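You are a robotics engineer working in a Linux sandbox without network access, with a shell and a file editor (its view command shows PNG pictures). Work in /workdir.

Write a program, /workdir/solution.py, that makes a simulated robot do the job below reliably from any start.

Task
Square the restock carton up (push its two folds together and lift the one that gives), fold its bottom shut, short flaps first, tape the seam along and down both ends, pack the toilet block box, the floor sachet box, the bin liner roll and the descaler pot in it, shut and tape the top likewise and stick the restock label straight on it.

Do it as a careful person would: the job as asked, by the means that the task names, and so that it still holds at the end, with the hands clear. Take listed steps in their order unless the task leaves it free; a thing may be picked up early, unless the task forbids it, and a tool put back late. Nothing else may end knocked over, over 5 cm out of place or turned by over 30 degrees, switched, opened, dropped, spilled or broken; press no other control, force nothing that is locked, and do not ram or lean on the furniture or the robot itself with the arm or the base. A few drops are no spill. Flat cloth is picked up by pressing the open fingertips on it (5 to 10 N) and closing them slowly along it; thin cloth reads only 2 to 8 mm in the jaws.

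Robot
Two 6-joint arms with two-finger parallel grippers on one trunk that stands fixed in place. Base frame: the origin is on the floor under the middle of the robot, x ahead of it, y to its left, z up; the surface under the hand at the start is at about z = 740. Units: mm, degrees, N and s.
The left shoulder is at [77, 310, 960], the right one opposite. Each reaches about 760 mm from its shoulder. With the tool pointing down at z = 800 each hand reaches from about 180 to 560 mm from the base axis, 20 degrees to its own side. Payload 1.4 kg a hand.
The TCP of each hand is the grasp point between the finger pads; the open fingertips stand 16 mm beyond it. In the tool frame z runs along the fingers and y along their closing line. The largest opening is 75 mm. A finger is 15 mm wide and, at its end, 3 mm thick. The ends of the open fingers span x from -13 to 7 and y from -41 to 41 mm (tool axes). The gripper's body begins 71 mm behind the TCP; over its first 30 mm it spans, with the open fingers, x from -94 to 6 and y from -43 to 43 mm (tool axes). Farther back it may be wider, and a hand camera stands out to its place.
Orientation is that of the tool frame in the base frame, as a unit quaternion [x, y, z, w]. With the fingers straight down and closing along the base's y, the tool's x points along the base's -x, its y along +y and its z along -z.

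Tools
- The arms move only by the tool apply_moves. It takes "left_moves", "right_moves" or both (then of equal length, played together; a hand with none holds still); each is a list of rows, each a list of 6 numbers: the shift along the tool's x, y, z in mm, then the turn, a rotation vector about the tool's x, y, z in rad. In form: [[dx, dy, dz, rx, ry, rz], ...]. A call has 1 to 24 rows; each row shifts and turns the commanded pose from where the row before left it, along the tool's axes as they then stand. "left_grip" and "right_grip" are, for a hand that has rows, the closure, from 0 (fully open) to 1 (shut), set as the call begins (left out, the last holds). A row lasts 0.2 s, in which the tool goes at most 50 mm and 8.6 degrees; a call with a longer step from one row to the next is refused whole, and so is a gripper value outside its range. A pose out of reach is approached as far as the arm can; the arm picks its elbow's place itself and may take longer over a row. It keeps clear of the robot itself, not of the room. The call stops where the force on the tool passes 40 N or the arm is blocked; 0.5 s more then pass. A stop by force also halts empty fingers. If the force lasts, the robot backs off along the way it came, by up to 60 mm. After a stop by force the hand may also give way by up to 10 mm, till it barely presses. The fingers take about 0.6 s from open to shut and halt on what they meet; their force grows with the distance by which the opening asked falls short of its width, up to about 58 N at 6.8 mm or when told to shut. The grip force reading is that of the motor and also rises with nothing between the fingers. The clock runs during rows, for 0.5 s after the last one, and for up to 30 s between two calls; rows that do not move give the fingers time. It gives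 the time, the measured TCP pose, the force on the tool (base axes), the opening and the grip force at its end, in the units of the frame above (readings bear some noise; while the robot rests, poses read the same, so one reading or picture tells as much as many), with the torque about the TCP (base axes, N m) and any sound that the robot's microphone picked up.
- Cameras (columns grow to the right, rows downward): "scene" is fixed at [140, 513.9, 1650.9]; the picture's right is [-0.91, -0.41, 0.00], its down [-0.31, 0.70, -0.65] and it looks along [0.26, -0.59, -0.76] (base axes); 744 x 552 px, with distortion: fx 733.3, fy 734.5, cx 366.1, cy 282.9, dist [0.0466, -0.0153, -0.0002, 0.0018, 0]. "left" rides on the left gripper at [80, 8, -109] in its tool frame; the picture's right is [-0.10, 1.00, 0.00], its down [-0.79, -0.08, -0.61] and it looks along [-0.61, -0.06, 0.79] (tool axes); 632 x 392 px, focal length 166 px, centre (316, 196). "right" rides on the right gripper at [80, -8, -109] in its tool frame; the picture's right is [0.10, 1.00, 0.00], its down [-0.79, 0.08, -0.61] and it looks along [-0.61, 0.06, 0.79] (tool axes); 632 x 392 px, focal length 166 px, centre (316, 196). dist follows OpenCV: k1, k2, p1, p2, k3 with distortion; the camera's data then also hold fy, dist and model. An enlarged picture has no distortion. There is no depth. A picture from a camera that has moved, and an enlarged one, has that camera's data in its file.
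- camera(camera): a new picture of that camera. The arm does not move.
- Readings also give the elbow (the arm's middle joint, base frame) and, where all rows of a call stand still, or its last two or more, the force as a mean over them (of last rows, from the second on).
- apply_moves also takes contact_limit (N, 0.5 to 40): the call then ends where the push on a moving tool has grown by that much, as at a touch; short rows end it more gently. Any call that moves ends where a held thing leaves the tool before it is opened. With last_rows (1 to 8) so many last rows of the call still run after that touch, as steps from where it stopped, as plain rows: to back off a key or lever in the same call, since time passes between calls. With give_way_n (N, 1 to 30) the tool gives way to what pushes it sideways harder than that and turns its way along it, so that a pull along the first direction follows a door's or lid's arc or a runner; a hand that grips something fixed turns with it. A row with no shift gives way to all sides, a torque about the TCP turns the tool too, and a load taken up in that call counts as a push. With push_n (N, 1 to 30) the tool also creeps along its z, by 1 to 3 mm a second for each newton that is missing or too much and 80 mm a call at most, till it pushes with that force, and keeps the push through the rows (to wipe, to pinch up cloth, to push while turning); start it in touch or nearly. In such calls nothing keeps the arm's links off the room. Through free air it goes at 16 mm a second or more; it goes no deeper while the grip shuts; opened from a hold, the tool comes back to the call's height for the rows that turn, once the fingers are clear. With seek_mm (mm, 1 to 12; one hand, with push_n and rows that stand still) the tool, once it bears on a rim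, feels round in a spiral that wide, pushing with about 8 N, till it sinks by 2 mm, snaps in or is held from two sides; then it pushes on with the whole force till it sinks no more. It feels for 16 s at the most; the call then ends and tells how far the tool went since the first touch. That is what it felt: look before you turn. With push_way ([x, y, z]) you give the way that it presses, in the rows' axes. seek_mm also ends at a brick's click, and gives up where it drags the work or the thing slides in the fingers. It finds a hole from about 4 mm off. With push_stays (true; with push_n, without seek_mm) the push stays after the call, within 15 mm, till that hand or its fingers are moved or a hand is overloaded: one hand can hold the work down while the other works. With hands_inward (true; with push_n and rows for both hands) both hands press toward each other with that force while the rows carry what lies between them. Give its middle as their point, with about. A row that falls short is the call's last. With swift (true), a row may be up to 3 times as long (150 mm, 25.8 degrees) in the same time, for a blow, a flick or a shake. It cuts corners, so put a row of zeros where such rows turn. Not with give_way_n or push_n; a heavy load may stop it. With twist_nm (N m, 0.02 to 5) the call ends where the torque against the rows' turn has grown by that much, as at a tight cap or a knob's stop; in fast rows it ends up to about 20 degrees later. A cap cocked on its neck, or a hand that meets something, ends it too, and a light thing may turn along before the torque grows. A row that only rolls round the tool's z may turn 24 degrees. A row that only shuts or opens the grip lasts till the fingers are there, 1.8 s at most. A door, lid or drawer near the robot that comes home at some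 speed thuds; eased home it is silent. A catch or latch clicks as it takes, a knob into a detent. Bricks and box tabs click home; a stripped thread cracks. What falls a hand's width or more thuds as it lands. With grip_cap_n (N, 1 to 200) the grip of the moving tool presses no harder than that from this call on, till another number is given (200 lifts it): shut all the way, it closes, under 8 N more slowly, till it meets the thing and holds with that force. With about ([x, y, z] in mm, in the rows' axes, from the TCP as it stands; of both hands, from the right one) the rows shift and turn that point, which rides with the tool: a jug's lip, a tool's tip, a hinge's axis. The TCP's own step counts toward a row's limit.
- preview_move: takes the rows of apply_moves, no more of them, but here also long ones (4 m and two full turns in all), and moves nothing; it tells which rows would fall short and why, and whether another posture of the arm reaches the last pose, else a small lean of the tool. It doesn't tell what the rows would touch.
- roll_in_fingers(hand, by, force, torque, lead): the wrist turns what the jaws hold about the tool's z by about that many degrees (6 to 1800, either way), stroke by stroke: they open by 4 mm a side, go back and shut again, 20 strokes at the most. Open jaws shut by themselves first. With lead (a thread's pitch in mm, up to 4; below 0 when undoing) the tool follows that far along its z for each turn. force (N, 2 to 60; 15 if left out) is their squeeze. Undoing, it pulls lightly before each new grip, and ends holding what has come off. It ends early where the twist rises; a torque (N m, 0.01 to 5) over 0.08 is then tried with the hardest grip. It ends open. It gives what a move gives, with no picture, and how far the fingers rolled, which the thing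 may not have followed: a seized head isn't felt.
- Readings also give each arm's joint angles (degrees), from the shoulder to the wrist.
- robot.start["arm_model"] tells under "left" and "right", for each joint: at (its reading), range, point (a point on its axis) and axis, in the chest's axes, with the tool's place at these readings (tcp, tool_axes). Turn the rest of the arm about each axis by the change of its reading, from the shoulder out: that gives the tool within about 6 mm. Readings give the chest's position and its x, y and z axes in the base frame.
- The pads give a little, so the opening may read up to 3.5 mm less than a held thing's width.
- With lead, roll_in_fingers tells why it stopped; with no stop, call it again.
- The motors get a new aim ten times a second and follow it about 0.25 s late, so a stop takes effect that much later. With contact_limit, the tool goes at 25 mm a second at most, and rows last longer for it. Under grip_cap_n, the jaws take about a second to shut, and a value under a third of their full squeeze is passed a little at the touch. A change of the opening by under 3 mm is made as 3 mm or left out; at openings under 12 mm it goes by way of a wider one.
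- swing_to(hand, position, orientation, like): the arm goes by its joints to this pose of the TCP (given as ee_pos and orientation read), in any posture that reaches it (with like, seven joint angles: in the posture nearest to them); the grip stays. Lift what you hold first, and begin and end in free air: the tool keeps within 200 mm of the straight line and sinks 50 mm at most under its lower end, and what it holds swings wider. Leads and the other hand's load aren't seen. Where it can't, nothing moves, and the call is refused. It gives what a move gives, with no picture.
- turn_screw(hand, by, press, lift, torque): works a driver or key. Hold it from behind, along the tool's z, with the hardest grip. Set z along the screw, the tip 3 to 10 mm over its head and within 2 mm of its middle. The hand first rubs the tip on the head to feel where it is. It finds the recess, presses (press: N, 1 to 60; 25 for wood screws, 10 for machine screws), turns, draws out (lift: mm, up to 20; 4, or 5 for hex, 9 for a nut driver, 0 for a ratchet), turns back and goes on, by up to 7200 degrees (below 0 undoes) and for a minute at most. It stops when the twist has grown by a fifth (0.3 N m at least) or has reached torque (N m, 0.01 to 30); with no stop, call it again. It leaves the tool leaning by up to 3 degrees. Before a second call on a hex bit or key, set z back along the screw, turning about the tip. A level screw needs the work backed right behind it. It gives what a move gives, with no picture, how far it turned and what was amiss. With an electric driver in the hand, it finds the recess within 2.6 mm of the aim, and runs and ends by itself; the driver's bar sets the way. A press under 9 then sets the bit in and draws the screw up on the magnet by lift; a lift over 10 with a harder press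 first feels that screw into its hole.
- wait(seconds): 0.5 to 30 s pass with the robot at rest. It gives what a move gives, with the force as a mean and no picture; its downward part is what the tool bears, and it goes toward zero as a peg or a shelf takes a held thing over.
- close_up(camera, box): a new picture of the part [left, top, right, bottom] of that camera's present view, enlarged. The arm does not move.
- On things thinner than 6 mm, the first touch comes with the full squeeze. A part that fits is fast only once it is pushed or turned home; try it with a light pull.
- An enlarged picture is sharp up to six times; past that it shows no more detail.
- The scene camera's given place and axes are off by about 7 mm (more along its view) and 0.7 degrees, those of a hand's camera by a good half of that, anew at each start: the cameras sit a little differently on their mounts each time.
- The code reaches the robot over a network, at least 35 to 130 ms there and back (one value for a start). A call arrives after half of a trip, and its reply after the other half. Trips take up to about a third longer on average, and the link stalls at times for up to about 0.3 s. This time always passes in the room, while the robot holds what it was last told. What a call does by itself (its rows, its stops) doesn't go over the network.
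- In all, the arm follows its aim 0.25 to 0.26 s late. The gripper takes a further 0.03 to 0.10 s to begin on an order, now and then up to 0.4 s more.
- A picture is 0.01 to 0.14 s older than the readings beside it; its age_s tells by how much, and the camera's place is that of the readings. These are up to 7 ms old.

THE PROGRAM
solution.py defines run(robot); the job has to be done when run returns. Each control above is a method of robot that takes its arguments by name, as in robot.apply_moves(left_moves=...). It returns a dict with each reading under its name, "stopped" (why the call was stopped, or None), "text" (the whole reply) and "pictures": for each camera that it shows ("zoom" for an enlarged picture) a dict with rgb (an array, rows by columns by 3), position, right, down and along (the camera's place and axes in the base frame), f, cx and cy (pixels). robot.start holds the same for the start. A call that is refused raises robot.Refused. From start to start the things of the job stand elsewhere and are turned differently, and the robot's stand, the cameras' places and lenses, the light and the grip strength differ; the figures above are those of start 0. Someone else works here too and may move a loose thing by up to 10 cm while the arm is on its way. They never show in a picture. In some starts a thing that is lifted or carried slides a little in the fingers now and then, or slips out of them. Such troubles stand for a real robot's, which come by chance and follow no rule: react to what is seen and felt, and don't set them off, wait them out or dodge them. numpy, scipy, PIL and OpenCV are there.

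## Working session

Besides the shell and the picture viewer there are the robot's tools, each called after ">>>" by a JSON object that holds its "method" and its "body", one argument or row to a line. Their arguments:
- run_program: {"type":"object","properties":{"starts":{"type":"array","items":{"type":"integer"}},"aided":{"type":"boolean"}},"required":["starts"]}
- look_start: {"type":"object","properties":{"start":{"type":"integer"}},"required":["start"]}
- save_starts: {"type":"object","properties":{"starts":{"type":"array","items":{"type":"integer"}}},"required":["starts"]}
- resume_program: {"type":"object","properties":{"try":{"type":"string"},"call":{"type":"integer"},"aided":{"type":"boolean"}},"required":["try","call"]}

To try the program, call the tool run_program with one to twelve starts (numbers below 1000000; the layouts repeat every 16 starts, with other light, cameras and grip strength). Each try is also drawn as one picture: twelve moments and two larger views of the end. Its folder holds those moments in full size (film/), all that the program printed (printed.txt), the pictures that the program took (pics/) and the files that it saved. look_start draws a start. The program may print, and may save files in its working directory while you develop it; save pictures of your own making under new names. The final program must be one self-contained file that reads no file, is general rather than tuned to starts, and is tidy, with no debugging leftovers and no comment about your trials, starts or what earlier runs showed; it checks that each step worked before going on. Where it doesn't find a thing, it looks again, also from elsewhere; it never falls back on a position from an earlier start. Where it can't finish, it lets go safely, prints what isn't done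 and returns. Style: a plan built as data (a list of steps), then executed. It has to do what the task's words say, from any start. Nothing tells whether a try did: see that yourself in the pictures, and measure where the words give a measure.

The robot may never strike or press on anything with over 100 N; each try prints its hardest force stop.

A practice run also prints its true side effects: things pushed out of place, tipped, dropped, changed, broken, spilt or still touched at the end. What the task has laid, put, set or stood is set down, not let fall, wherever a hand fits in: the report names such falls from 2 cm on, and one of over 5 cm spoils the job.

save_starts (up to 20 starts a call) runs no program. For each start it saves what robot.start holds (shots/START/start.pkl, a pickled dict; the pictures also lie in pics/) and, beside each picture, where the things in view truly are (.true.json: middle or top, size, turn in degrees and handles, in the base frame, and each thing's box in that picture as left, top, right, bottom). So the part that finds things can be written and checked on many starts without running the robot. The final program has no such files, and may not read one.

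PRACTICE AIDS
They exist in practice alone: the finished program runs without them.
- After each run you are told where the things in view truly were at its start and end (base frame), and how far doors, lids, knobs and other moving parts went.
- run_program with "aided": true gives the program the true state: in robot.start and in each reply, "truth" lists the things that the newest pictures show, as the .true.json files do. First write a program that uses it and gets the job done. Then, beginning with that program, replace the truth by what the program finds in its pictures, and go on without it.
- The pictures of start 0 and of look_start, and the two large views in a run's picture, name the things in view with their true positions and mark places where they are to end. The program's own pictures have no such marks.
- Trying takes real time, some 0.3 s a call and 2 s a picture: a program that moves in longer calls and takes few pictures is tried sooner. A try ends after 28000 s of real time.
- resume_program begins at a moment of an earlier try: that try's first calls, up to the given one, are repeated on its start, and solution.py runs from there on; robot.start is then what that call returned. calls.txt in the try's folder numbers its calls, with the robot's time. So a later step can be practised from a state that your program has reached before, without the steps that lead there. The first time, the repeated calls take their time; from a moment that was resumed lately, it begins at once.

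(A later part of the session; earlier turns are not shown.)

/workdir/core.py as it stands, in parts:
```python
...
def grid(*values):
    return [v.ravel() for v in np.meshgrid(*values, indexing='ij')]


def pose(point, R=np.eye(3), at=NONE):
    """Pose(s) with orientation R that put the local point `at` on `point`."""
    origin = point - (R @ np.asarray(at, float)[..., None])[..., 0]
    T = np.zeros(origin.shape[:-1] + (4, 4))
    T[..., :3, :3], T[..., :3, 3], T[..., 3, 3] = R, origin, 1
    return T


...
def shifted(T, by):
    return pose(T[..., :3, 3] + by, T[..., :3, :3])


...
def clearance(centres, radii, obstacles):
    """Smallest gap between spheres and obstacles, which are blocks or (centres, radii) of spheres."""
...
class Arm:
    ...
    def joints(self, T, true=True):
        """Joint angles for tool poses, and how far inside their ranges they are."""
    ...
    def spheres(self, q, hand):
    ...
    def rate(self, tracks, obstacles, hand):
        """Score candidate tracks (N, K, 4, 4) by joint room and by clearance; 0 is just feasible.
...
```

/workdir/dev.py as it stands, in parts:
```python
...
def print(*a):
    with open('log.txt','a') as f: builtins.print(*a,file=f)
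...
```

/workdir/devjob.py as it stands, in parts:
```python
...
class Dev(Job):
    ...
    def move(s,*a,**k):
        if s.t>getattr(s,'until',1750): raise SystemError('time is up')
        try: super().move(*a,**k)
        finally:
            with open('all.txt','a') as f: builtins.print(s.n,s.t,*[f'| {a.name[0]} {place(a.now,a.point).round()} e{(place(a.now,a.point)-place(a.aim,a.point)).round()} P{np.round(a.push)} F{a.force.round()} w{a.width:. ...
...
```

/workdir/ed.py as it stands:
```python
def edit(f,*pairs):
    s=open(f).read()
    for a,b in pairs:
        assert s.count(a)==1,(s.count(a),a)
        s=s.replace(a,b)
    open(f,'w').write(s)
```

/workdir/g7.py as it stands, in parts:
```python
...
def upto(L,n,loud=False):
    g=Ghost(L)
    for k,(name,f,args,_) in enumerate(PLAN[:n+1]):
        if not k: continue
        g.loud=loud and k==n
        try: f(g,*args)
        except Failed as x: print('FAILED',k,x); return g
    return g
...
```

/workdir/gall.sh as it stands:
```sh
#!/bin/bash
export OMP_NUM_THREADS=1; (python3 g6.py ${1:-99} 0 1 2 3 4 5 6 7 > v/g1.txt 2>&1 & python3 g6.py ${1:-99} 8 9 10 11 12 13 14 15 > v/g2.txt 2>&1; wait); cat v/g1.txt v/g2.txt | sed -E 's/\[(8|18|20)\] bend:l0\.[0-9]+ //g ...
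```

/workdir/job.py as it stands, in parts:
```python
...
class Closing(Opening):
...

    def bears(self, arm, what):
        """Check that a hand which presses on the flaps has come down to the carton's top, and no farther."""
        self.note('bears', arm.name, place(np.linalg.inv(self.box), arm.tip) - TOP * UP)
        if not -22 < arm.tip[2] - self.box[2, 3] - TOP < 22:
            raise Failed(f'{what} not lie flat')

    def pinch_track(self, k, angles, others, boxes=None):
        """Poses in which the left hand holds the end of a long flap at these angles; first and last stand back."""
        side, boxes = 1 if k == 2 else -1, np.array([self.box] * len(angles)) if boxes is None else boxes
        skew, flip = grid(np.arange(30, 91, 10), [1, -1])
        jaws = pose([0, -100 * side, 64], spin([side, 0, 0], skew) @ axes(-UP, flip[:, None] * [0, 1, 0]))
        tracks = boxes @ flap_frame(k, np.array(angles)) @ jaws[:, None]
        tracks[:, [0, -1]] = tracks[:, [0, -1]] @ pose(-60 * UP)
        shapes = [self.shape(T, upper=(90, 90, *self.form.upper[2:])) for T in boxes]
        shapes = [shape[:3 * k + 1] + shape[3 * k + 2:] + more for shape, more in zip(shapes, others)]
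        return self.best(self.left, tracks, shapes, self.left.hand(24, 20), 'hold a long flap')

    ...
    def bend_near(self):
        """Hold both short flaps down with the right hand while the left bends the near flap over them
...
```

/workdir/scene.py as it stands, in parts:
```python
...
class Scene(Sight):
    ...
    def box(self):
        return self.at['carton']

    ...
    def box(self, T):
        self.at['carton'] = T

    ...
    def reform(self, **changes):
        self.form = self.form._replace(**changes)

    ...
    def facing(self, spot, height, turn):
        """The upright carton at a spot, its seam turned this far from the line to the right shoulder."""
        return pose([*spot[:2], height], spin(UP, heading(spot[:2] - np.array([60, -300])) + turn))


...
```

```bash
cd /workdir; sed -n 381,760p job.py
```

```text
        """Bend both long flaps outward at once, so that they are out of the way of the short ones and of the goods."""
        lean, angles = self.form.upper, np.array([14, 14, 2, -12, -23, -34, -45])
        if lean[0] > 30 or lean[2] < 0 and not self.attempt:
            return
        shapes = [self.shape(upper=(*lean[:2], a, a)) for a in angles.clip(None, 0)]
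        tracks, ways = self.astride((2, 3), angles, 5 - 0.7 * (90 - self.form.corner), -1, shapes, 44)
        self.move(tracks, {arm: way * np.interp(-angles, [0, 15], [0, 6])[:, None] for arm, way in ways.items()}, mm=8)
        self.watch('spread')
        self.move({arm: [track[2], shifted(track[2], 45 * UP)] for arm, track in tracks.items()}, dict.fromkeys(self.arms, np.zeros((2, 3))), mm=12)
        self.reform(upper=(*lean[:2], SPREAD, SPREAD))
        self.watch('free')

    def fold_short(self):
        """Bend both short flaps in at once, so far that they spring back to lie nearly flat. The pads
        press a little toward the sharper corners, which brings a skewed carton square."""
        left, right = self.arms
        if self.form.upper[2] > 0:
            return
        angles = np.r_[-8, -8, np.linspace(0, 120, 10)]
        shapes = [self.shape(upper=(*[max(a, 0) + 8] * 2, 0, 0), corner=90) for a in angles]
        tracks, ways = self.astride((0, 1), angles, np.interp(self.form.corner, [60, 85, 90], [24, 10, 0]), 1, shapes, 36)
        forces = np.interp(angles, [0, 15, 60, 100], [0, 3.5, 7, 5])[:, None]
        for part in (slice(5), slice(5, None)):
            self.move({arm: track[part] for arm, track in tracks.items()}, {arm: (way * forces)[part] for arm, way in ways.items()}, mm=8)
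            self.watch('short in')
            lags = [(place(arm.aim, TIP) - arm.tip) @ way[part][-1] for arm, way in ways.items()]
            self.note('lag', np.array(lags))
            if max(lags) > 40 or sum(lags) > (60 if part.start else 24):
                raise Failed('a short flap is caught')
        self.move({arm: shifted(arm.aim, 75 * UP + 10 * arm.side * self.box[:3, 0]) for arm in self.arms}, dict.fromkeys(self.arms, NONE), mm=15)
        self.reform(upper=(65, 65, *self.form.upper[2:]), corner=90)
        self.watch('free')
        before = self.box
        self.look('carton')
        if abs(step(before, self.box)[0]) > 32:
            self.maybe = [(self.box, self.form._replace(upper=(*pair, SPREAD, SPREAD))) for pair in ((0, 65), (65, 0))]
            raise Failed('a short flap has pushed the carton away')

    def bend_near(self):
        """Hold both short flaps down with the right hand while the left bends the near flap over them
        and draws the carton round by it."""
        left, right, box = self.left, self.right, self.box
        if self.form.upper[2] > 0:
            return
        goal = self.facing(self.station, box[2, 3], TAPING)
        head, lean = np.arange(-20, 21, 5), self.form.upper[2]
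        bar = pose(place(box, [56, -15, RIM[0] + 2]), leaning(heading(box[:3, 0]) + head, 39, 180), TIP)
        bar = self.best(right, shifted(bar[:, None], np.outer([50, 0], UP)), [self.shape(upper=(115, 115, 0, -60))] * 2,
                        right.hand(0, 20), 'hold the short flaps', -np.abs(head) / 20)
        boxes = np.array([box] * 6 + [between(box, goal, 0.5)] + [goal] * 3)
        track = self.pinch_track(2, [lean, lean, 20, 38, 66, 38, 38, 38, 57, 57], [[right.body(bar[1], 0)]] * 4 + [[]] * 6, boxes)
        self.gather([track[0], bar[0]], (50, 0))
        self.go(left, track[1], mm=15)
        self.pinch(left)
        self.go(left, track[1], push=-7 * UP)
        self.go(right, bar[1], push=-3 * UP, mm=8)
        self.watch('barred')
        self.go(left, track[2:4], push=-6 * UP, mm=6, deg=3)
        self.go(right, shifted(bar[1] @ pose(-20 * UP), 80 * UP), push=NONE, mm=12)
        self.go(left, track[4], push=-5 * UP, mm=6, deg=3)
        self.reform(upper=(88, 88, 55, self.form.upper[3]))
        self.watch('bent')
        self.go(left, track[5], push=NONE, mm=8, deg=4)
        self.box, self.maybe = goal, [(box, self.form)]
        self.go(left, track[6:8], mm=10, deg=3)
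        self.go(left, track[8], push=-5 * UP, mm=6, deg=3)
        self.watch('turned')
        self.look('carton', 40, 20, [right])

    def shut_near(self):
        """Press the near flap shut with the right hand, once the carton stands as taping needs it."""
        left, right = self.arms
        goal = self.facing(self.station, self.box[2, 3], TAPING)
        self.note('off goal', step(goal, self.box) * [1, 1, 1, 57, 57, 57])
        if np.linalg.norm(step(goal, self.box) * [1, 1, 0, 0, 0, 200]) > 45:
            self.let_go()
            self.move_carton(goal)
        angles = np.r_[30, 45, 57, 70, 80, 90]
        points, ways = self.flap_point(2, angles, 64, 70)
        forces = ways * np.array([0, 0, 3, 5, 6, 9])[:, None]
        shapes = [self.shape(upper=(90, 90, max(a, 55) + 8, self.form.upper[3])) + [left.body()] for a in angles]
        track = self.stroke(right, points, shapes, right.hand(0, 20), 'fold a long flap')
        self.reach(right, track[0], 0)
        self.go(right, track[1:3], push=forces[1:3], mm=8)
        if left.push.any():
            self.go(left, left.aim, push=NONE, width=30)
            self.go(left, left.aim @ pose(-60 * UP), mm=12)
        self.go(right, track[3:], push=forces[3:], mm=8)
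        self.watch('near shut')
        self.bears(right, 'the near flap does')
        self.reform(upper=(90, 90, 90, self.form.upper[3]))
        self.look('carton', arms=[left])

    def bend_far(self):
        """Bend the far flap in with the left hand, far enough to stay leaning."""
        left, right = self.arms
        lean = self.form.upper[3]
        if lean > 0:
            return
        track = self.pinch_track(3, [lean, lean, 25, 50, 70, 50, 36, 36], [[right.body()]] * 8)
        self.reach(left, track[0], 50)
        self.go(left, track[1], mm=15)
        self.pinch(left)
        self.go(left, track[2:5], push=np.outer([-5, -5, -5], UP), mm=6, deg=3)
        self.reform(upper=(90, 90, 90, 36))
        self.watch('bent')
        self.go(left, track[5:7], push=NONE, mm=8, deg=4)
        self.go(left, left.aim, width=30)
        self.go(left, track[7], mm=12)

    def shut_far(self):
        """Shut the far flap with the open left hand, which then bears on both sides of the seam."""
        left, right, box = self.left, self.right, self.box
        angles = np.r_[10, 30, 45, 60, 75, 90]
        points, ways = self.flap_point(3, angles, 64, 85)
        tilt, flip = grid(np.arange(0, 61, 10), [0, 180])
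        tracks = pose(points + 22 * box[:3, 1] + 2 * ways, leaning(heading(box[:3, 0]) + 180, tilt, flip)[:, None], TIP)
        track = self.best(left, tracks, [self.shape(upper=SHUT) + [right.body()]] * 6, left.hand(44, 25), 'hold the flaps')
        self.reach(left, track[0], 44)
        self.go(left, track[1:], push=ways[1:] * np.array([0, 2.5, 5, 6.5, 10])[:, None], mm=8)
        self.move({left: left.aim, right: right.aim}, {left: -15 * UP, right: NONE})
        self.go(right, shifted(right.aim, 40 * UP), mm=12)
        self.watch('held')
        self.bears(left, 'the long flaps do')
        self.reform(upper=SHUT)
        self.look('carton', arms=[right])

    def roll(self, frame, path, hold, cant=0):
        """Lead the gun's roller along rows of (x, z, lean, push along the seam, push down), while the left
        hand keeps the carton where it is. Returns how often the tape was heard to unroll."""
        left, right, seam = self.left, self.right, frame[:3, 0]
        x, z, lean, along, down = np.transpose(path)
        self.move({right: gun_pose(frame, x, z, lean, cant) @ TAPING_GRIP, left: [left.aim] * len(x)},
                  {right: np.outer(along, seam) - np.outer(down, UP), left: -np.outer(0.65 * along, seam) - hold * UP}, mm=7, deg=3)
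        self.roller(path[-1])
        if np.linalg.norm(right.working - place(right.aim, right.point)) > 28:
            raise Failed('the roller is stuck')
        return self.heard.count('rip')

    def hold_aside(self):
        """Move the left hand from the seam to where it holds the carton out of the tape gun's way."""
        left, right, box = self.left, self.right, self.box
        ahead = [(10, 10, 95), (60, 10, 110), (112, 10, 128), (144, 0, 145), (134, -20, 155), (134, -62, 155), (140, -60, 115)]
        bodies = [right.body(gun_pose(box, *row) @ TAPING_GRIP, berth=70) for row in ahead]
        x, k = grid([20, 60, 95], np.flatnonzero(STANCES[:, 2, 2] < -0.5))
        spots = pose(place(box, np.c_[x, 0 * x - 55, 0 * x + TOP + 2]), STANCES[k], TIP)
        hold = self.best(left, spots[:, None], [self.shape() + bodies], left.hand(0, 30), 'hold the carton', -x / 200)[0]
        self.go(left, left.aim, push=NONE)
        self.go(left, shifted(left.aim, 25 * UP + 10 * box[:3, 0]), mm=10)
        self.reach(left, shifted(hold, 25 * UP), 0)
        self.go(left, hold, mm=8)
        self.go(left, hold, push=-8 * UP)
        self.watch('half')

    def tape(self):
        """Roll one strip up the near end wall, along the seam and down the far end wall, and cut it there."""
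        left, right, box = self.left, self.right, self.box
        self.fetch('tape gun', right, TAPING_GRIP)
        right.point = place(np.linalg.inv(TAPING_GRIP), NONE)
        self.reach(right, gun_pose(box, -165, -66, 80) @ TAPING_GRIP)
        self.roll(box, [(-135, -66, 80, 0, 0), (-133, -66, 80, 5, 0)], 15)
        frame = box @ pose([place(np.linalg.inv(box), right.working)[0] + 133, 0, 0])
        near = self.roll(frame, [(-133, -7, 80, 5, -0.8)], 15)
        if not near:
            raise Failed('the tape does not take on the end wall')
        self.roll(frame, [(-135, -7, 80, 0, 0), (-141, 0, 82, 0, 0), (-139, 20, 85, 0, 0), (-128, 28, 88, 0, 0), (-111, 28, 90, 0, 0)], 15)
        along = self.roll(frame, [(-111, 14, 90, 0, 1), (-111, 11, 90, 0, 7)], 12)
        frame = frame @ pose([0, 0, place(np.linalg.inv(box), right.working)[2] - TOP - 11])
        along += self.roll(frame, [(-60, 11, 92, 0.5, 7)], 12) + self.roll(frame, [(10, 11, 95, 0.5, 7)], 12)
        self.hold_aside()
        along += self.roll(frame, [(112, 11, 128, 0.5, 7)], 8)
        self.roll(frame, [(112, 12, 130, 0, 0), (120, 24, 134, 0, 0), (140, 20, 140, 0, 0), (150, 2, 148, 0, 0), (148, -16, 155, 0, 0)], 12, 3)
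        far = self.roll(frame, [(136, -16, 155, 0, 0), (134, -16, 155, -4.5, 0)], 15, 3)
        frame = frame @ pose([place(np.linalg.inv(frame), right.working)[0] - 134, 0, 0])
        far += self.roll(frame, [(134, -66, 155, -4.5, 0.5)], 15, 3)
        self.note('rips', near, along, far)
        for lean in (130, 122, 114):
            self.roll(frame, [(max(136, 122 + 12 * cos(lean) + 28.6 * sin(lean)), -64, lean, -4.5, 0)], 15)
            if 'snap' in self.heard:
                break
        self.roll(frame, [(140, -62, lean, 0, 0), (160, -50, 125, 0, 0), (165, 35, 115, 0, 0)], 5)
        self.go(left, left.aim, push=NONE)
        self.go(left, shifted(left.aim, 40 * UP), mm=10)
        self.reform(taped=True)
        self.watch('taped')
        self.park(left)
        self.set_down()
        views = self.look('carton', 40, 15)
        self.watch('taped2', 400)
        seam = self.shows(views, place(self.box, dotted(rectangle(-115, 115, -8, 8, TOP), 10)[0]), 'orange')
        self.note('seam', seam)
        if seam < 0.6 or not far:
            raise Failed('the tape does not cover the seam and both ends')


class Job(Closing):
    """The whole job."""

    def labelling(self, box):
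        """The best way to lay the label on the carton at this pose: its score, the arm and the grip."""
        tilt, skew, flip = grid([15, 22, 29, 36], np.arange(-45, 46, 15), [1, -1])
        grips = pose([0, -44, 0], spin(UP, skew) @ axes(np.c_[0 * tilt, cos(tilt), -sin(tilt)], flip[:, None] * [1, 0, 0]), TIP)
        picks, puts, ways = self.at['label'] @ grips, box @ LABEL_PLACE @ grips, []
        room = [[*TRUNK, *self.room(), *self.shape(box)]] * 3
        for arm in self.arms:
            scores = np.minimum(*[arm.rate(np.stack([T @ pose(-50 * UP), T, shifted(T, 70 * UP)], 1), room, arm.hand(width, bare))
                                  for T, width, bare in ((picks, 24, 30), (puts, 10, 50))])
            scores = np.where(scores > 0, scores.clip(None, 0.9) - np.abs(skew) / 100 - np.abs(tilt - 25) / 100, scores - 1)
            ways.append((scores.max(), arm, grips[scores.argmax()]))
        return max(ways, key=lambda way: way[0])

    def present(self):
        """Move the carton to where a hand can lay the label on it."""
        x, y, turn = grid([-40, 0, 40], [-80, -40, 0], [75, 90, 105])
        boxes = pose(np.c_[self.station + np.c_[x, y], 0 * x + UPRIGHT], spin(UP, turn))
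        rim = place(boxes, dotted(rectangle(-122, 122, -87, 87, 0), 60)[0])
        boxes = boxes[(clearance(rim, 0, self.room()[1:]) > 20) & (self.inside(rim).min(1) > 0)]
        merits = [self.labelling(box)[0] - np.linalg.norm(step(self.box, box) * [1, 1, 1, 0, 0, 100]) / 600 for box in boxes]
        if merits and max(merits) > self.labelling(self.box)[0] + 0.1:
            self.move_carton(boxes[np.argmax(merits)])

    def peel_label(self):
        """Pinch the label by its free end and lift it off its feeder."""
        if self.label:
            return
        score, arm, grip = self.labelling(self.box)
        self.note('label', arm.name, 'score', score, grip[:3, 2])
        if score < -1:
            raise Failed('no hand can bring the label to the carton')
        self.park(self.other(arm))
        self.reach(arm, self.at['label'] @ grip @ pose(-50 * UP), 26)
        self.confirm('label', [arm])
        pick = self.at['label'] @ grip
        self.go(arm, pick, mm=10)
        self.settle(arm, place(pick, TIP))
        self.go(arm, arm.aim, width=0)
        self.watch('pinched', 300, pick[:3, 3], arm.name)
        self.go(arm, shifted(pick, 95 * UP), mm=6)
        self.watch('peeled', 300, arm.tip, arm.name)
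        points = place(self.at['label'], filled(LABEL))
        left_behind = self.shows(self.glance(points, arms=[arm]), points, 'white')
        self.note('left behind', left_behind)
        if left_behind > 0.7:
            raise Failed('the label is still on its feeder')
        x, y = grid([-30, 0, 30], [0, 30])
        arm.held = np.c_[place(np.linalg.inv(grip), np.c_[x, y - 10, -25 - y]), np.full(6, 22)]
        self.label = arm, grip

    def dabbing(self, arm, points, others):
        """The best track in which a fingertip comes down on these points of the label, and its score."""
        points = place(self.box @ LABEL_PLACE, np.c_[points, np.zeros(len(points))])
        stances = STANCES[STANCES[:, 2, 2] < -0.5]
        tracks = pose(points, stances[:, None], TIP)
        scores = arm.rate(tracks, [[*TRUNK, *self.room(), *self.shape(), *others]] * len(points), arm.hand(0, 30))
        scores = np.where(scores > 0, scores.clip(None, 1) - stances[:, 2, 2], scores)
        self.note('dab', arm.name, 'score', scores.max(), stances[scores.argmax(), :, 2])
        return tracks[scores.argmax()], scores.max()

    def press(self, arm, T):
        self.go(arm, [shifted(T, 22 * UP), shifted(T, 6 * UP)], mm=16)
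        self.go(arm, [T, T], push=np.outer([2, 7], -UP))

    def lift(self, arm):
        self.go(arm, [arm.aim, shifted(arm.aim, 22 * UP)], push=np.zeros((2, 3)), mm=11)

    def lay_label(self):
        """Bring the label's hanging end down on the carton first, lay the rest after it, and hold it
        down with the other hand while the fingers come off its glue."""
        if not self.label:
            return
        arm, grip = self.label
        helper, droop = self.other(arm), np.array([60, 44, 33, 22, 11, 0])
        way = self.box @ LABEL_PLACE @ pose(np.c_[0 * droop, 97 - 97 * cos(droop.clip(0, 44)), 105 * sin(droop)]) @ grip
        self.reach(arm, way[0])
        self.watch('over', 400)
        arm.held = NOTHING
        self.go(arm, way[1:], mm=6)
        self.go(arm, arm.aim, push=-3 * UP)
        self.watch('laid', 400)
        track, score = self.dabbing(helper, [(0, 30)], [arm.body(width=12, berth=60)])
        if score > 0:
            self.reach(helper, shifted(track[0], 22 * UP), 0)
            self.press(helper, track[0])
        self.go(arm, arm.aim, push=NONE, width=12)
        self.label = None
        self.watch('opened', 400)
        self.go(arm, [way[-1] @ pose(-25 * UP), way[-1] @ pose(-60 * UP)], mm=6)
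        self.watch('let go', 400)
        self.lift(helper)

    def smooth_label(self):
        """Press the label down all over, and see that it lies on the carton's top."""
        self.clear()
        self.look('carton')
        points = [(0, 0), (24, -38), (-24, -38), (-24, 0), (-24, 38), (24, 38), (24, 0)]
        arm, (track, score) = max(((arm, self.dabbing(arm, points, [])) for arm in self.arms), key=lambda way: way[1][1])
        if score <= 0:
            raise Failed('no hand can reach the label')
        self.reach(arm, shifted(track[0], 22 * UP), 0)
        for T in track:
            self.press(arm, T)
            self.lift(arm)
        self.watch('dabbed', 400)
        T, shares, _ = MODELS['stuck label'].fit(self.look('carton'), self.box @ LABEL_PLACE, 30, 20)
        off = step(self.box @ LABEL_PLACE, T)
        self.note('stuck', off[:2], np.degrees(off[5]), shares * 100)
        if shares[0] < 0.6:
            raise Failed('the label is not on the carton')
        if abs(np.degrees(off[5])) > 8:
            print(f'The label is stuck {abs(np.degrees(off[5])):.0f} degrees askew.')


class Step(NamedTuple):
    what: str
    action: Callable
    args: tuple = ()
    back: int = 0       # how many earlier steps a failure undoes


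def closing(end):
    return [Step('lay the tape gun ready', Job.ready_gun),
            Step(f'spread the long {end} flaps', Job.spread),
            Step(f'fold the short {end} flaps in', Job.fold_short, back=1),
            Step(f'bend the near {end} flap over them', Job.bend_near, back=1),
            Step(f'shut the near {end} flap', Job.shut_near),
            Step(f'bend the far {end} flap', Job.bend_far, back=1),
            Step(f'shut the far {end} flap', Job.shut_far, back=2),
            Step(f'tape the {end}', Job.tape, back=7)]


PLAN = [Step('find the things', Job.take_stock),
        Step('make room for the carton', Job.make_room),
        Step('square the carton up', Job.square_up, back=1),
        Step('stand it bottom up', Job.stand_up, (ON_FLAPS, FOLDING)),
        *closing('bottom'),
        Step('lay the carton on its side', Job.turn_over),
        Step('stand it on its bottom', Job.stand_up, (UPRIGHT, PACKING)),
        Step('spread the long top flaps', Job.spread),
        *[Step(f'pack the {name}', Job.pack, (name,)) for name in GOODS],
        *closing('top'),
        Step('put the tape gun back', Job.return_gun),
        Step('turn the carton for the label', Job.present),
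        Step('peel the label off', Job.peel_label),
        Step('lay the label on the carton', Job.lay_label),
        Step('press the label down', Job.smooth_label),
        Step('draw the hands clear', Job.clear)]
TRIES = 5


def execute(job, k=0):
    failures = [0] * len(PLAN)
    while k < len(PLAN):
        what, action, args, back = PLAN[k]
        job.attempt = sum(failures[k:k + 2])
        job.begin(k, what)
        try:
            action(job, *args)
            k += 1
        except (Failed, job.robot.Refused) as trouble:
            print(f'Could not {what}: {trouble}.')
            job.trouble(trouble)
            failures[k] += 1
            job.recover()
            if failures[k] == TRIES:
                print('Not done: ' + '; '.join(later.what for later in PLAN[k:]) + '.')
                return
            k = k - back if 'carton' in job.at else min(k, 1)
    print('The job is done.')


def run(robot):
    execute(Job(robot))
```

```bash
cd /workdir; cat ghost.py g6.py; ./gall.sh
```

```text
"""kinematic ghost of the Job, for planning studies"""
import os,traceback,sys,numpy as np,builtins,pickle
sys.path.insert(0,'/workdir')
from job import *
np.set_printoptions(precision=1,suppress=True,linewidth=200)
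class Ghost(Job):
    def __init__(s,L=None):
        s.take=lambda r:r; s.rest=lambda a:None
        Job.__init__(s,type('R',(),{'start':{}})); del s.rest
        s.scores=[]; s.heard='snap rip'; s.loud=False
        for a in s.arms:
            a.read=a.joints(pose([300,400*a.side,1000],leaning(0,15,0)))[0]; a.width=40; s.rest(a)
            a.eye=pose([80,8*a.side,-109],axes([-.605,-.06*a.side,.794],[-.098*a.side,.995,0])); a.focal=166
        if L is not None: s.at=pickle.load(open('/workdir/sv/at.pkl','rb'))[L]
    def note(s,*a):
        keys=[x if isinstance(x,str) else None for x in a]
        if 'score' in keys: s.scores.append((a[0],a[1][0],round(float(a[keys.index('score')+1]),2)))
        if s.loud: print('  ',*a)
    def watch(s,*a,**k): pass
    roller=sighted=watch
    def glance(s,*a,**k): return [0]
    def shows(s,v,p,c): return 0 if c=='white' else 1
    def settle(s,*a): pass
    realign=settle
    def locate(s,*a,**k): return True
    def move(s,tracks,push=None,width=None,**k):
        for a,t in tracks.items():
            t=np.reshape(t,(-1,4,4)); q,room=a.joints(t)
            if room.min()<3:
                s.scores.append(('LOW',a.name[0],round(float(room.min()),1)))
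                if room.min()<1 and os.environ.get('V'): print('   low',a.name,q[room.argmin()],[f.lineno for f in traceback.extract_stack() if f.filename.endswith(('job.py','scene.py'))])
            a.aim=t[-1]; a.read=q[-1]-a.offset
            if width and a in width: a.width=width[a] or {25:47,200:20}.get(k.get('grip_cap_n'),3 if len(t)==1 else 0)
Model.agreement=lambda s,p,*a: np.ones((2,len(p)))
Model.fit=lambda s,v,T,*a: (T,np.ones(2),2)
from ghost import *
import time
LOUD=('make','square','lay the tape','pack','turn the','peel','lay the label','press','lay the carton','put')
def short(L,only=None):
    g=Ghost(L); o=[]; t0=time.time()
    for k,(name,f,args,_) in enumerate(PLAN):
        if not k: continue
        g.scores=[]; e=''
        try: f(g,*args)
        except Failed as x: e=' FAILED '+str(x)+str([f.lineno for f in traceback.extract_tb(x.__traceback__)])
        loud=name.startswith(LOUD)
        s=[x for x in g.scores if x[0]!='LOW' and (loud or x[2]<.4)]; lo=[x[2] for x in g.scores if x[0]=='LOW']
        if s or e or lo: o.append(f'[{k}] '+' '.join(f'{x[0][:4]}:{x[1]}{x[2]}' for x in s)+(f' LOW{min(lo)}' if lo else '')+e)
        if e or k==only: break
    print(L,g.station,*o,f'{time.time()-t0:.0f}s',flush=True)
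if __name__=='__main__':
    for L in map(int,sys.argv[2:]): short(L,int(sys.argv[1]))
0 [ 440. -130.] [1] ct1.0 cb0.68 [2] squa:b1.04 [4] ct0.98 [5]  LOW-12.7 [6]  LOW-10.3 [9] hold:l0.28 [12] shov:b0.57 turn:l1.01 turn:r1.08 [15] pt1.08 [16] pf0.85 [17] pb0.79 [18] pd0.86 [22] hold:l0.31 [24] hold:l0.28 32s
1 [ 470. -130.] [1] nudg:b1.29 ct0.43 [2] squa:b1.16 [4] ct0.9 [7]  LOW2.0 [9] hold:l0.28 [12] shov:b0.52 turn:l1.01 turn:r1.07 [15] pt1.08 [16] pf0.51 [17] cb0.75 pb0.79 [18] pd0.72 [21] astr:b0.34 [24] hold:l0.28 24s
2 [ 420. -130.] [1] cf0.77 [2] squa:b1.33 [4] ct0.98 [5]  LOW-12.6 [6]  LOW-10.9 [9] hold:l0.28 [12] shov:b0.58 turn:l1.01 turn:r1.09 [15] pt1.03 [16] pf0.94 [17] cb0.75 pb0.79 [18] pd1.05 [22] hold:l-0.02 FAILED the left hand cannot reach to hold a long flap[9, 431, 353, 128] 22s
3 [ 420. -130.] [1] cf0.77 [2] squa:b0.93 [4] ct1.0 [5]  LOW-12.6 [6]  LOW-10.6 [9] hold:l0.28 [12] shov:b0.58 turn:l1.01 turn:r1.09 [15] pt1.08 [16] pf0.94 [17] cb0.75 pb0.79 [18] pd1.05 [22] hold:l-0.02 FAILED the left hand cannot reach to hold a long flap[9, 431, 353, 128] 23s
4 [ 440. -130.] [1] cf0.75 [2] squa:b0.95 [4] ct0.96 [5]  LOW-12.7 [6]  LOW-10.8 [9] hold:l0.28 [12] shov:b0.57 turn:l1.01 turn:r1.08 [15] cd0.77 ct0.97 pt1.06 [16] pf0.94 [17] cd0.76 cb0.74 pb0.79 [18] pd0.86 [22] hold:l0.31 [24] hold:l0.28 37s
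5 [ 440. -130.] [1] nudg:b1.59 ct0.91 cb0.46 cd0.44 LOW-0.8 [2] squa:b1.33 [4] ct0.16 [5]  LOW-12.7 [6]  LOW-10.7 [9] hold:l0.28 [12] shov:b0.57 turn:l1.06 turn:r1.07 [15] pt1.04 [16] pf0.85 [17] pb0.62 [18] pd0.55 [22] hold:l0.31 [24] hold:l0.28 35s
6 [ 470. -130.] [1] ct0.42 [2] squa:b0.52 [4] ct0.88 [7]  LOW2.0 [9] hold:l0.28 [12] shov:b0.52 turn:l1.01 turn:r1.07 [15] ct0.95 pt1.07 [16] pf0.85 [17] cb0.75 pb0.79 [18] pd0.72 [21] astr:b0.34 [24] hold:l0.28 26s
7 [ 440. -130.] [1] cd0.77 [2] squa:b1.06 [4] ct0.98 [5]  LOW-12.7 [6]  LOW-10.8 [9] hold:l0.28 [12] shov:b0.57 turn:l1.01 turn:r1.08 [15] ct0.98 pt1.08 [16] pf0.85 [17] cb0.75 pb0.81 [18] pd0.86 [22] hold:l0.31 [24] hold:l0.28 30s
8 [ 460. -130.] [1] ct0.92 cf0.75 [2] squa:b1.03 [4] ct0.95 [9] hold:l0.28 [12] shov:b0.51 turn:l1.07 turn:r1.08 [15] pt1.08 [16] pf0.85 [17] pb0.77 [18] pd0.85 [21] astr:b0.34 [24] hold:l0.28 23s
9 [ 470. -130.] [1] ct0.8 cf0.71 cd0.65 [2] squa:b0.87 [4] ct0.84 [7]  LOW2.0 [9] hold:l0.28 [12] shov:b0.52 turn:l1.01 turn:r1.07 [15] pt1.08 [16] pf0.85 [17] cb0.76 pb0.79 [18] pd0.72 [21] astr:b0.34 [24] hold:l0.28 27s
10 [ 420. -140.] [1] nudg:b1.56 ct0.97 cf0.73 [2] squa:b1.24 [4] ct0.94 [5]  LOW-24.0 [6]  LOW-21.4 [9] hold:l0.28 [12] shov:b0.57 turn:l1.01 turn:r1.12 [15] pt1.08 [16] pf0.82 [17] pb0.81 [18] pd0.95 [22] hold:l-0.02 FAILED the left hand cannot reach to hold a long flap[9, 431, 353, 128] 22s
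11 [ 460. -130.] [1] ct0.88 cf0.83 [2] squa:b1.13 [4] ct0.79 [9] hold:l0.28 [12] shov:b0.51 turn:l1.07 turn:r1.08 [15] pt1.08 [16] pf0.95 [17] pb0.8 [18] pd0.85 [21] astr:b0.34 [24] hold:l0.28 23s
12 [ 430. -130.] [1] ct0.97 cf0.81 cb0.62 cd0.8 [2] squa:b1.01 [4] ct0.89 [5]  LOW-24.0 [6]  LOW-21.4 [9] hold:l0.28 [12] shov:b0.55 turn:l1.12 turn:r1.09 [15] pt1.08 [16] pf0.94 [17] pb0.81 [18] pd0.95 [22] hold:l-0.02 FAILED the left hand cannot reach to hold a long flap[9, 431, 353, 128] 22s
13 [ 440. -130.] [1] ct0.5 cb0.75 [2] squa:b1.12 [4] ct0.97 [5]  LOW-12.7 [6]  LOW-10.5 [9] hold:l0.28 [12] shov:b0.57 turn:l1.01 turn:r1.08 [15] pt1.08 [16] pf0.85 [17] pb0.79 [18] pd0.86 [22] hold:l0.31 [24] hold:l0.28 24s
14 [ 440. -130.] [1] ct0.94 cf0.76 [2] squa:b0.81 LOW-0.2 [5]  LOW-12.7 [6]  LOW-9.8 [9] hold:l0.28 [12] shov:b0.57 turn:l1.06 turn:r1.08 [15] pt1.08 [16] pf0.94 [17] cb0.74 pb0.81 [18] pd0.86 [22] hold:l0.31 [24] hold:l0.28 [28] shov:b0.65 [29] labe:l0.86 [30] dab:r1.31 [31] dab:l1.86 dab:r2.0 29s
15 [ 440. -130.] [1] ct0.57 cf0.75 cd0.76 [2] squa:b1.07 [4] ct0.93 [5]  LOW-12.7 [6]  LOW-10.9 [9] hold:l0.28 [12] shov:b0.57 turn:l1.01 turn:r1.08 [15] pt1.08 [16] pf0.94 [17] pb0.81 [18] pd0.86 [22] hold:l0.31 [24] hold:l0.28 24s
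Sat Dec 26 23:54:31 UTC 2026
```

```bash
cd /workdir; cat g7.py; V=1 python3 g6.py 7 0; V=1 python3 g6.py 7 10
```

```text
from ghost import *
def upto(L,n,loud=False):
    g=Ghost(L)
    for k,(name,f,args,_) in enumerate(PLAN[:n+1]):
        if not k: continue
        g.loud=loud and k==n
        try: f(g,*args)
        except Failed as x: print('FAILED',k,x); return g
    return g
def top(g,name):
    import cv2
    im=np.full((700,900,3),255,np.uint8)
    P=lambda p:(int(450-p[1]*.6),int(650-p[0]*.6))
    for c,R,h in g.room()[1:]+g.shape():
        pts=np.array([c+R@(h*s) for s in np.transpose(grid([-1,1],[-1,1],[-1,1]))]); hull=cv2.convexHull(np.array([P(p) for p in pts.clip(-3000,3000)]))
        cv2.polylines(im,[hull],True,(0,0,0),1)
    cv2.polylines(im,[np.array([P(p) for p in place(g.at['table'],rectangle(-325,325,-600,600,0))])],True,(0,150,0),1)
    for n,T in g.at.items(): cv2.putText(im,n[:4],P(T[:3,3]),0,.45,(255,0,0),1)
    for a in g.arms:
        for c,r in zip(*a.spheres(a.q,a.hand())): cv2.circle(im,P(c),int(r*.6),(0,0,255),1)
    cv2.imwrite(name,im); return im
if __name__=='__main__':
    orig=Arm.route
    def route(s,goal,obs,hand,want=25):
        try: return orig(s,goal,obs,hand,want)
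        except Failed:
            ends=np.array([s.joints(s.aim)[0],s.joints(goal)[0]]); print('ends',ends,clearance(*s.spheres(ends,hand),obs),s.aim[:3,3],goal[:3,3]); raise
    Arm.route=route
    ims=[top(upto(L,99),'v/t.png') for L in (0,5,11,13)]
    cv2.imwrite('v/a.png',np.vstack([np.hstack(ims[:2]),np.hstack(ims[2:])]))
   low left [ 52.   46.9  25.1  82.2  64.1 -54. ] [389]
   low left [ 52.   44.4  27.5  81.3  66.1 -49.6] [401, 376, 146, 139]
0 [ 440. -130.] [1] carr:t1.0 carr:b0.68 [2] squa:b1.04 [4] carr:t0.98 [5]  LOW-12.7 [6]  LOW-10.3 5s
   low left [ 54.4  52.4  13.8  86.9  65.1 -39.6] [389]
   low left [ 54.2  49.7  16.3  85.6  65.7 -38.3] [401, 376, 146, 139]
10 [ 420. -140.] [1] nudg:b1.56 carr:t0.97 carr:f0.73 [2] squa:b1.24 [4] carr:t0.94 [5]  LOW-24.0 [6]  LOW-21.4 6s
```

```bash
cd /workdir; cat > g15.py <<'E'
from g7 import *
for L in (2,12,0):
    g=upto(L,21)
    import copy
    for lean in (-14,-7,0):
        h=copy.deepcopy(g); h.reform(upper=(65,65,lean,-14)); h.scores=[]
        try: h.bend_near()
        except Failed as e: print(e)
        print(L,lean,h.scores)
E
python3 - <<'E'
from ed import edit
edit('job.py',("{arm: [track[2], shifted(track[2], 45 * UP)] for arm, track in tracks.items()}","{arm: [track[2], shifted(track[0], 22 * ways[arm][2])] for arm, track in tracks.items()}"))
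E
V=1 python3 g15.py
```

```text
the left hand cannot reach to hold a long flap
2 -14 [('hold the short flaps', 'r', 1.6), ('hold a long flap', 'l', -0.02)]
the left hand cannot reach to hold a long flap
2 -7 [('hold the short flaps', 'r', 1.6), ('hold a long flap', 'l', -0.02)]
the left hand cannot reach to hold a long flap
2 0 [('hold the short flaps', 'r', 1.6), ('hold a long flap', 'l', -0.02)]
the left hand cannot reach to hold a long flap
12 -14 [('hold the short flaps', 'r', 1.6), ('hold a long flap', 'l', -0.02)]
the left hand cannot reach to hold a long flap
12 -7 [('hold the short flaps', 'r', 1.6), ('hold a long flap', 'l', -0.02)]
the left hand cannot reach to hold a long flap
12 0 [('hold the short flaps', 'r', 1.6), ('hold a long flap', 'l', -0.02)]
0 -14 [('hold the short flaps', 'r', 1.6), ('hold a long flap', 'l', 0.31)]
0 -7 [('hold the short flaps', 'r', 1.6), ('hold a long flap', 'l', 0.31)]
0 0 [('hold the short flaps', 'r', 1.6), ('hold a long flap', 'l', 0.31)]
```

```bash
cd /workdir; cat > g15.py <<'E'
from g7 import *
import copy
orig=Job.best
def best(s,arm,tracks,obstacles,hand,what,liking=0):
    if 'long' in what:
        sc=arm.rate(tracks,[[*TRUNK,*s.room(),*m] for m in obstacles],hand); 
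        for k in np.argsort(-sc)[:3]:
            q,room=arm.joints(tracks[k]); print(k,sc[k].round(2),'room',room.round())
            print('  trunk',clearance(*arm.spheres(q,hand),TRUNK).round(),'room',clearance(*arm.spheres(q,hand),s.room()).round(),'self',arm.gap(q,hand,[FLOOR]).round())
            print('  more',np.array([clearance(*arm.spheres(q[i],hand),m) for i,m in enumerate(obstacles)]).round())
    return orig(s,arm,tracks,obstacles,hand,what,liking)
for L in (2,0):
    g=upto(L,21)
    Job.best=best
    try: g.bend_near()
    except Failed as e: print(e)
    Job.best=orig
E
V=1 python3 g15.py
```

```text
7 -0.02 room [30. 37. 44. 31. 14. 31. 46. 41. 29. 25.]
  trunk [ 91.  95. 100.  93.  76.  93.  67.  19.  21.   7.] room [163. 134. 127. 118.  95. 118. 118. 118. 104. 120.] self [163. 134. 127. 118.  96. 118. 118. 118. 104. 120.]
  more [99. 62.  7.  6. -0. 40. 40. 40. 12. 33.]
5 -0.87 room [42. 46. 47. 33. 13. 33. 47. 49. 45. 35.]
  trunk [105.  99.  99.  89.  65.  89.  86.  39.  38.  38.] room [197. 159. 152. 138. 100. 138. 138. 138. 118. 139.] self [163. 159. 152. 138. 107. 138. 138. 138. 118. 139.]
  more [ 88.  55. -10. -10. -10.  42.  42.  42.   6.  10.]
11 -1.0 room [13. 23. 30. 27. 16. 27. 16. 14.  2. -8.]
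  trunk [ 61.  65.  97.  91.  75.  91.  45.   4.   3. -35.] room [95. 85. 80. 78. 76. 78. 78. 78. 76. 82.] self [95. 85. 80. 78. 76. 78. 78. 78. 76. 82.]
  more [84. 60. 41. 37.  7. 37. 37. 37. 17. 52.]
the left hand cannot reach to hold a long flap
9 0.31 room [24. 33. 39. 29. 17. 29. 40. 33. 17. 13.]
  trunk [105. 104.  98.  91.  74.  91.  78.  30.  32.   4.] room [128. 109. 103.  97.  77.  97.  97.  97.  90. 101.] self [128. 109. 103.  97.  86.  97.  97.  97.  90. 101.]
  more [93. 62. 24. 24.  8. 39. 39. 39. 19. 53.]
7 -0.02 room [34. 40. 41. 29. 12. 29. 48. 44. 32. 30.]
  trunk [105. 105.  98.  89.  72.  89.  91.  40.  44.  28.] room [163. 134. 127. 118.  81. 118. 118. 118. 104. 120.] self [163. 134. 127. 118.  96. 118. 118. 118. 104. 120.]
  more [99. 62.  7.  6. -0. 40. 40. 40. 12. 33.]
5 -0.87 room [45. 49. 45. 31. 13. 31. 45. 53. 49. 41.]
  trunk [105. 104.  96.  84.  56.  84.  95.  58.  61.  58.] room [197. 159. 152. 138.  71. 138. 138. 138. 118. 139.] self [181. 159. 152. 138. 107. 138. 138. 138. 118. 139.]
  more [ 88.  55. -10. -10. -10.  42.  42.  42.   6.  10.]
```

```bash
cd /workdir; python3 - <<'E'
from ed import edit
edit('job.py',("skew, flip = grid(np.arange(30, 91, 10), [1, -1])\n        jaws = pose([0, -100","skew, flip = grid(np.arange(30, 91, 5), [1, -1])\n        jaws = pose([0, -100"),
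("tracks[:, [0, -1]] = tracks[:, [0, -1]] @ pose(-60 * UP)\n        shapes","tracks[:, [0, -1]] = tracks[:, [0, -1]] @ pose(-50 * UP)\n        shapes"),
("self.go(left, left.aim @ pose(-60 * UP), mm=12)","self.go(left, left.aim @ pose(-50 * UP), mm=12)"))
E
sed -i -E "s/\\\\\[\(8\|18\|20\)\\\\\] bend:l0\\\\.\[0-9\]\+ \/\/g; //" gall.sh; cat > gall.sh <<'E'
#!/bin/bash
export OMP_NUM_THREADS=1; (python3 g6.py ${1:-99} 0 1 2 3 4 5 6 7 > v/g1.txt 2>&1 & python3 g6.py ${1:-99} 8 9 10 11 12 13 14 15 > v/g2.txt 2>&1; wait); cat v/g1.txt v/g2.txt | sed -E 's/carr:/c/g; s/pack:/p/g; s/\[(9|24)\] hold:l0.[2-9][0-9]? //g; s/\[12\] shov:b0.[4-9][0-9]? turn:l1.[0-9]+ turn:r1.[0-9]+ //'; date
E
./gall.sh
```

```text
0 [ 440. -130.] [1] ct1.0 cb0.68 [2] squa:b1.04 [4] ct0.98 [15] pt1.08 [16] pf0.85 [17] pb0.79 [18] pd0.86 [27] ct1.0 [28] shov:b0.65 [29] labe:l0.86 [30] dab:r1.31 [31] dab:l1.86 dab:r2.0 29s
1 [ 470. -130.] [1] nudg:b1.29 ct0.43 [2] squa:b1.16 [4] ct0.9 [7]  LOW2.0 [15] pt1.08 [16] pf0.51 [17] cb0.75 pb0.79 [18] pd0.72 [21] astr:b0.34 [27] ct1.0 [29] labe:r0.75 [30] dab:l1.91 [31] dab:l1.81 dab:r2.0 23s
2 [ 420. -130.] [1] cf0.77 [2] squa:b1.33 [4] ct0.98 [15] pt1.03 [16] pf0.94 [17] cb0.75 pb0.79 [18] pd1.05 [22] hold:l-0.02 FAILED the left hand cannot reach to hold a long flap[9, 431, 353, 128] 22s
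3 [ 420. -130.] [1] cf0.77 [2] squa:b0.93 [4] ct1.0 [15] pt1.08 [16] pf0.94 [17] cb0.75 pb0.79 [18] pd1.05 [22] hold:l-0.02 FAILED the left hand cannot reach to hold a long flap[9, 431, 353, 128] 22s
4 [ 440. -130.] [1] cf0.75 [2] squa:b0.95 [4] ct0.96 [15] cd0.77 ct0.97 pt1.06 [16] pf0.94 [17] cd0.76 cb0.74 pb0.79 [18] pd0.86 [27] ct1.0 [28] shov:b0.65 [29] labe:l0.86 [30] dab:r1.31 [31] dab:l1.86 dab:r2.0 37s
5 [ 440. -130.] [1] nudg:b1.59 ct0.91 cb0.46 cd0.44 LOW-0.8 [2] squa:b1.33 [4] ct0.16 [15] pt1.04 [16] pf0.85 [17] pb0.62 [18] pd0.55 [27] ct0.16 [28] shov:b0.41 [29] labe:l0.25 [30] dab:r1.98 [31] dab:l1.67 dab:r2.0 39s
6 [ 470. -130.] [1] ct0.42 [2] squa:b0.52 [4] ct0.88 [7]  LOW2.0 [15] ct0.95 pt1.07 [16] pf0.85 [17] cb0.75 pb0.79 [18] pd0.72 [21] astr:b0.34 [27] ct1.0 [28] shov:b0.61 [29] labe:l0.87 [30] dab:r1.98 [31] dab:l1.81 dab:r2.0 28s
7 [ 440. -130.] [1] cd0.77 [2] squa:b1.06 [4] ct0.98 [15] ct0.98 pt1.08 [16] pf0.85 [17] cb0.75 pb0.81 [18] pd0.86 [27] ct1.0 [28] shov:b0.65 [29] labe:l0.86 [30] dab:r1.31 [31] dab:l1.86 dab:r2.0 31s
8 [ 460. -130.] [1] ct0.92 cf0.75 [2] squa:b1.03 [4] ct0.95 [15] pt1.08 [16] pf0.85 [17] pb0.77 [18] pd0.85 [21] astr:b0.34 [27] ct1.0 [29] labe:r0.86 [30] dab:l1.91 [31] dab:l1.81 dab:r2.0 22s
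9 [ 470. -130.] [1] ct0.8 cf0.71 cd0.65 [2] squa:b0.87 [4] ct0.84 [7]  LOW2.0 [15] pt1.08 [16] pf0.85 [17] cb0.76 pb0.79 [18] pd0.72 [21] astr:b0.34 [27] ct1.0 [28] shov:b0.61 [29] labe:r0.86 [30] dab:l1.67 [31] dab:l1.81 dab:r2.0 25s
10 [ 420. -140.] [1] nudg:b1.56 ct0.97 cf0.73 [2] squa:b1.24 [4] ct0.94 [15] pt1.08 [16] pf0.82 [17] pb0.81 [18] pd0.95 [22] hold:l-0.02 FAILED the left hand cannot reach to hold a long flap[9, 431, 353, 128] 21s
11 [ 460. -130.] [1] ct0.88 cf0.83 [2] squa:b1.13 [4] ct0.79 [15] pt1.08 [16] pf0.95 [17] pb0.8 [18] pd0.85 [21] astr:b0.34 [27] ct1.0 [29] labe:r0.86 [30] dab:l1.91 [31] dab:l1.81 dab:r2.0 24s
12 [ 430. -130.] [1] ct0.97 cf0.81 cb0.62 cd0.8 [2] squa:b1.01 [4] ct0.89 [15] pt1.08 [16] pf0.94 [17] pb0.81 [18] pd0.95 [27] ct1.0 [28] shov:b0.59 [29] labe:r0.86 [30] dab:l1.91 [31] dab:l1.91 dab:r2.0 27s
13 [ 440. -130.] [1] ct0.5 cb0.75 [2] squa:b1.12 [4] ct0.97 [15] pt1.08 [16] pf0.85 [17] pb0.79 [18] pd0.86 [27] ct1.0 [29] labe:r0.64 [30] dab:l1.91 [31] dab:l1.91 dab:r2.0 23s
14 [ 440. -130.] [1] ct0.94 cf0.76 [2] squa:b0.81 LOW-0.2 [15] pt1.08 [16] pf0.94 [17] cb0.74 pb0.81 [18] pd0.86 [28] shov:b0.65 [29] labe:l0.86 [30] dab:r1.31 [31] dab:l1.86 dab:r2.0 29s
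15 [ 440. -130.] [1] ct0.57 cf0.75 cd0.76 [2] squa:b1.07 [4] ct0.93 [15] pt1.08 [16] pf0.94 [17] pb0.81 [18] pd0.86 [27] ct1.0 [29] labe:r0.79 [30] dab:l1.91 [31] dab:l1.91 dab:r2.0 26s
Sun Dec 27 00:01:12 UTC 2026
```

```bash
cd /workdir; python3 - <<'E'
from ed import edit
edit('job.py',("        goal = self.facing(self.station, box[2, 3], TAPING)\n","        goal = self.taping_pose()\n"),
("        goal = self.facing(self.station, self.box[2, 3], TAPING)\n","        goal = self.taping_pose()\n"),
("    def bears(self, arm, what):","    def taping_pose(self):\n        return self.facing(np.array([max(self.station[0], STATION[0]), self.station[1]]), self.box[2, 3], TAPING)\n\n    def bears(self, arm, what):"))
E
python3 g6.py 99 2 10 | sed -E 's/carr:/c/g; s/pack:/p/g'
```

```text
2 [ 420. -130.] [1] cf0.77 [2] squa:b1.33 [4] ct0.98 [9] hold:l0.31 [12] shov:b0.58 turn:l1.01 turn:r1.09 [15] pt1.03 [16] pf0.94 [17] cb0.75 pb0.79 [18] pd1.05 [24] hold:l0.31 [27] ct1.0 [28] shov:b0.61 [29] labe:l0.87 [30] dab:r1.97 [31] dab:l1.81 dab:r2.0 31s
10 [ 420. -140.] [1] nudg:b1.56 ct0.97 cf0.73 [2] squa:b1.24 [4] ct0.94 [9] hold:l0.31 [12] shov:b0.56 turn:l1.01 turn:r1.12 [15] pt1.08 [16] pf0.82 [17] pb0.81 [18] pd0.95 [24] hold:l0.31 [27] ct1.0 [28] shov:b0.63 [29] labe:r0.77 [30] dab:l1.67 [31] dab:l1.81 dab:r2.0 26s
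```

```bash
cd /workdir; cat sol_full.py; sed -i "s/getattr(s,'until',1750)/getattr(s,'until',2100)/" devjob.py; cp sol_full.py solution.py; cat last.sh
```

```text
import os,sys; os.environ['OMP_NUM_THREADS']=os.environ['OPENBLAS_NUM_THREADS']='1'; sys.path.insert(0,'/workdir')
from devjob import *
cv2.setNumThreads(1)
@guard
def run(robot):
    j=fresh(robot); execute(j,0)
#!/bin/bash
# last.sh START [fromline] : log of the newest run of that start
d=$(ls -d /workdir/runs/*_start$1 | tail -1); echo $d; tail -n +${2:-1} $d/log.txt | grep -v "^  see [1-9] " | sed 's/\[ */[/g; s/\. /  /g; s/\.\]/]/g; s/  */ /g' | cut -c1-${W:-230}; tail -5 $d/printed.txt
```

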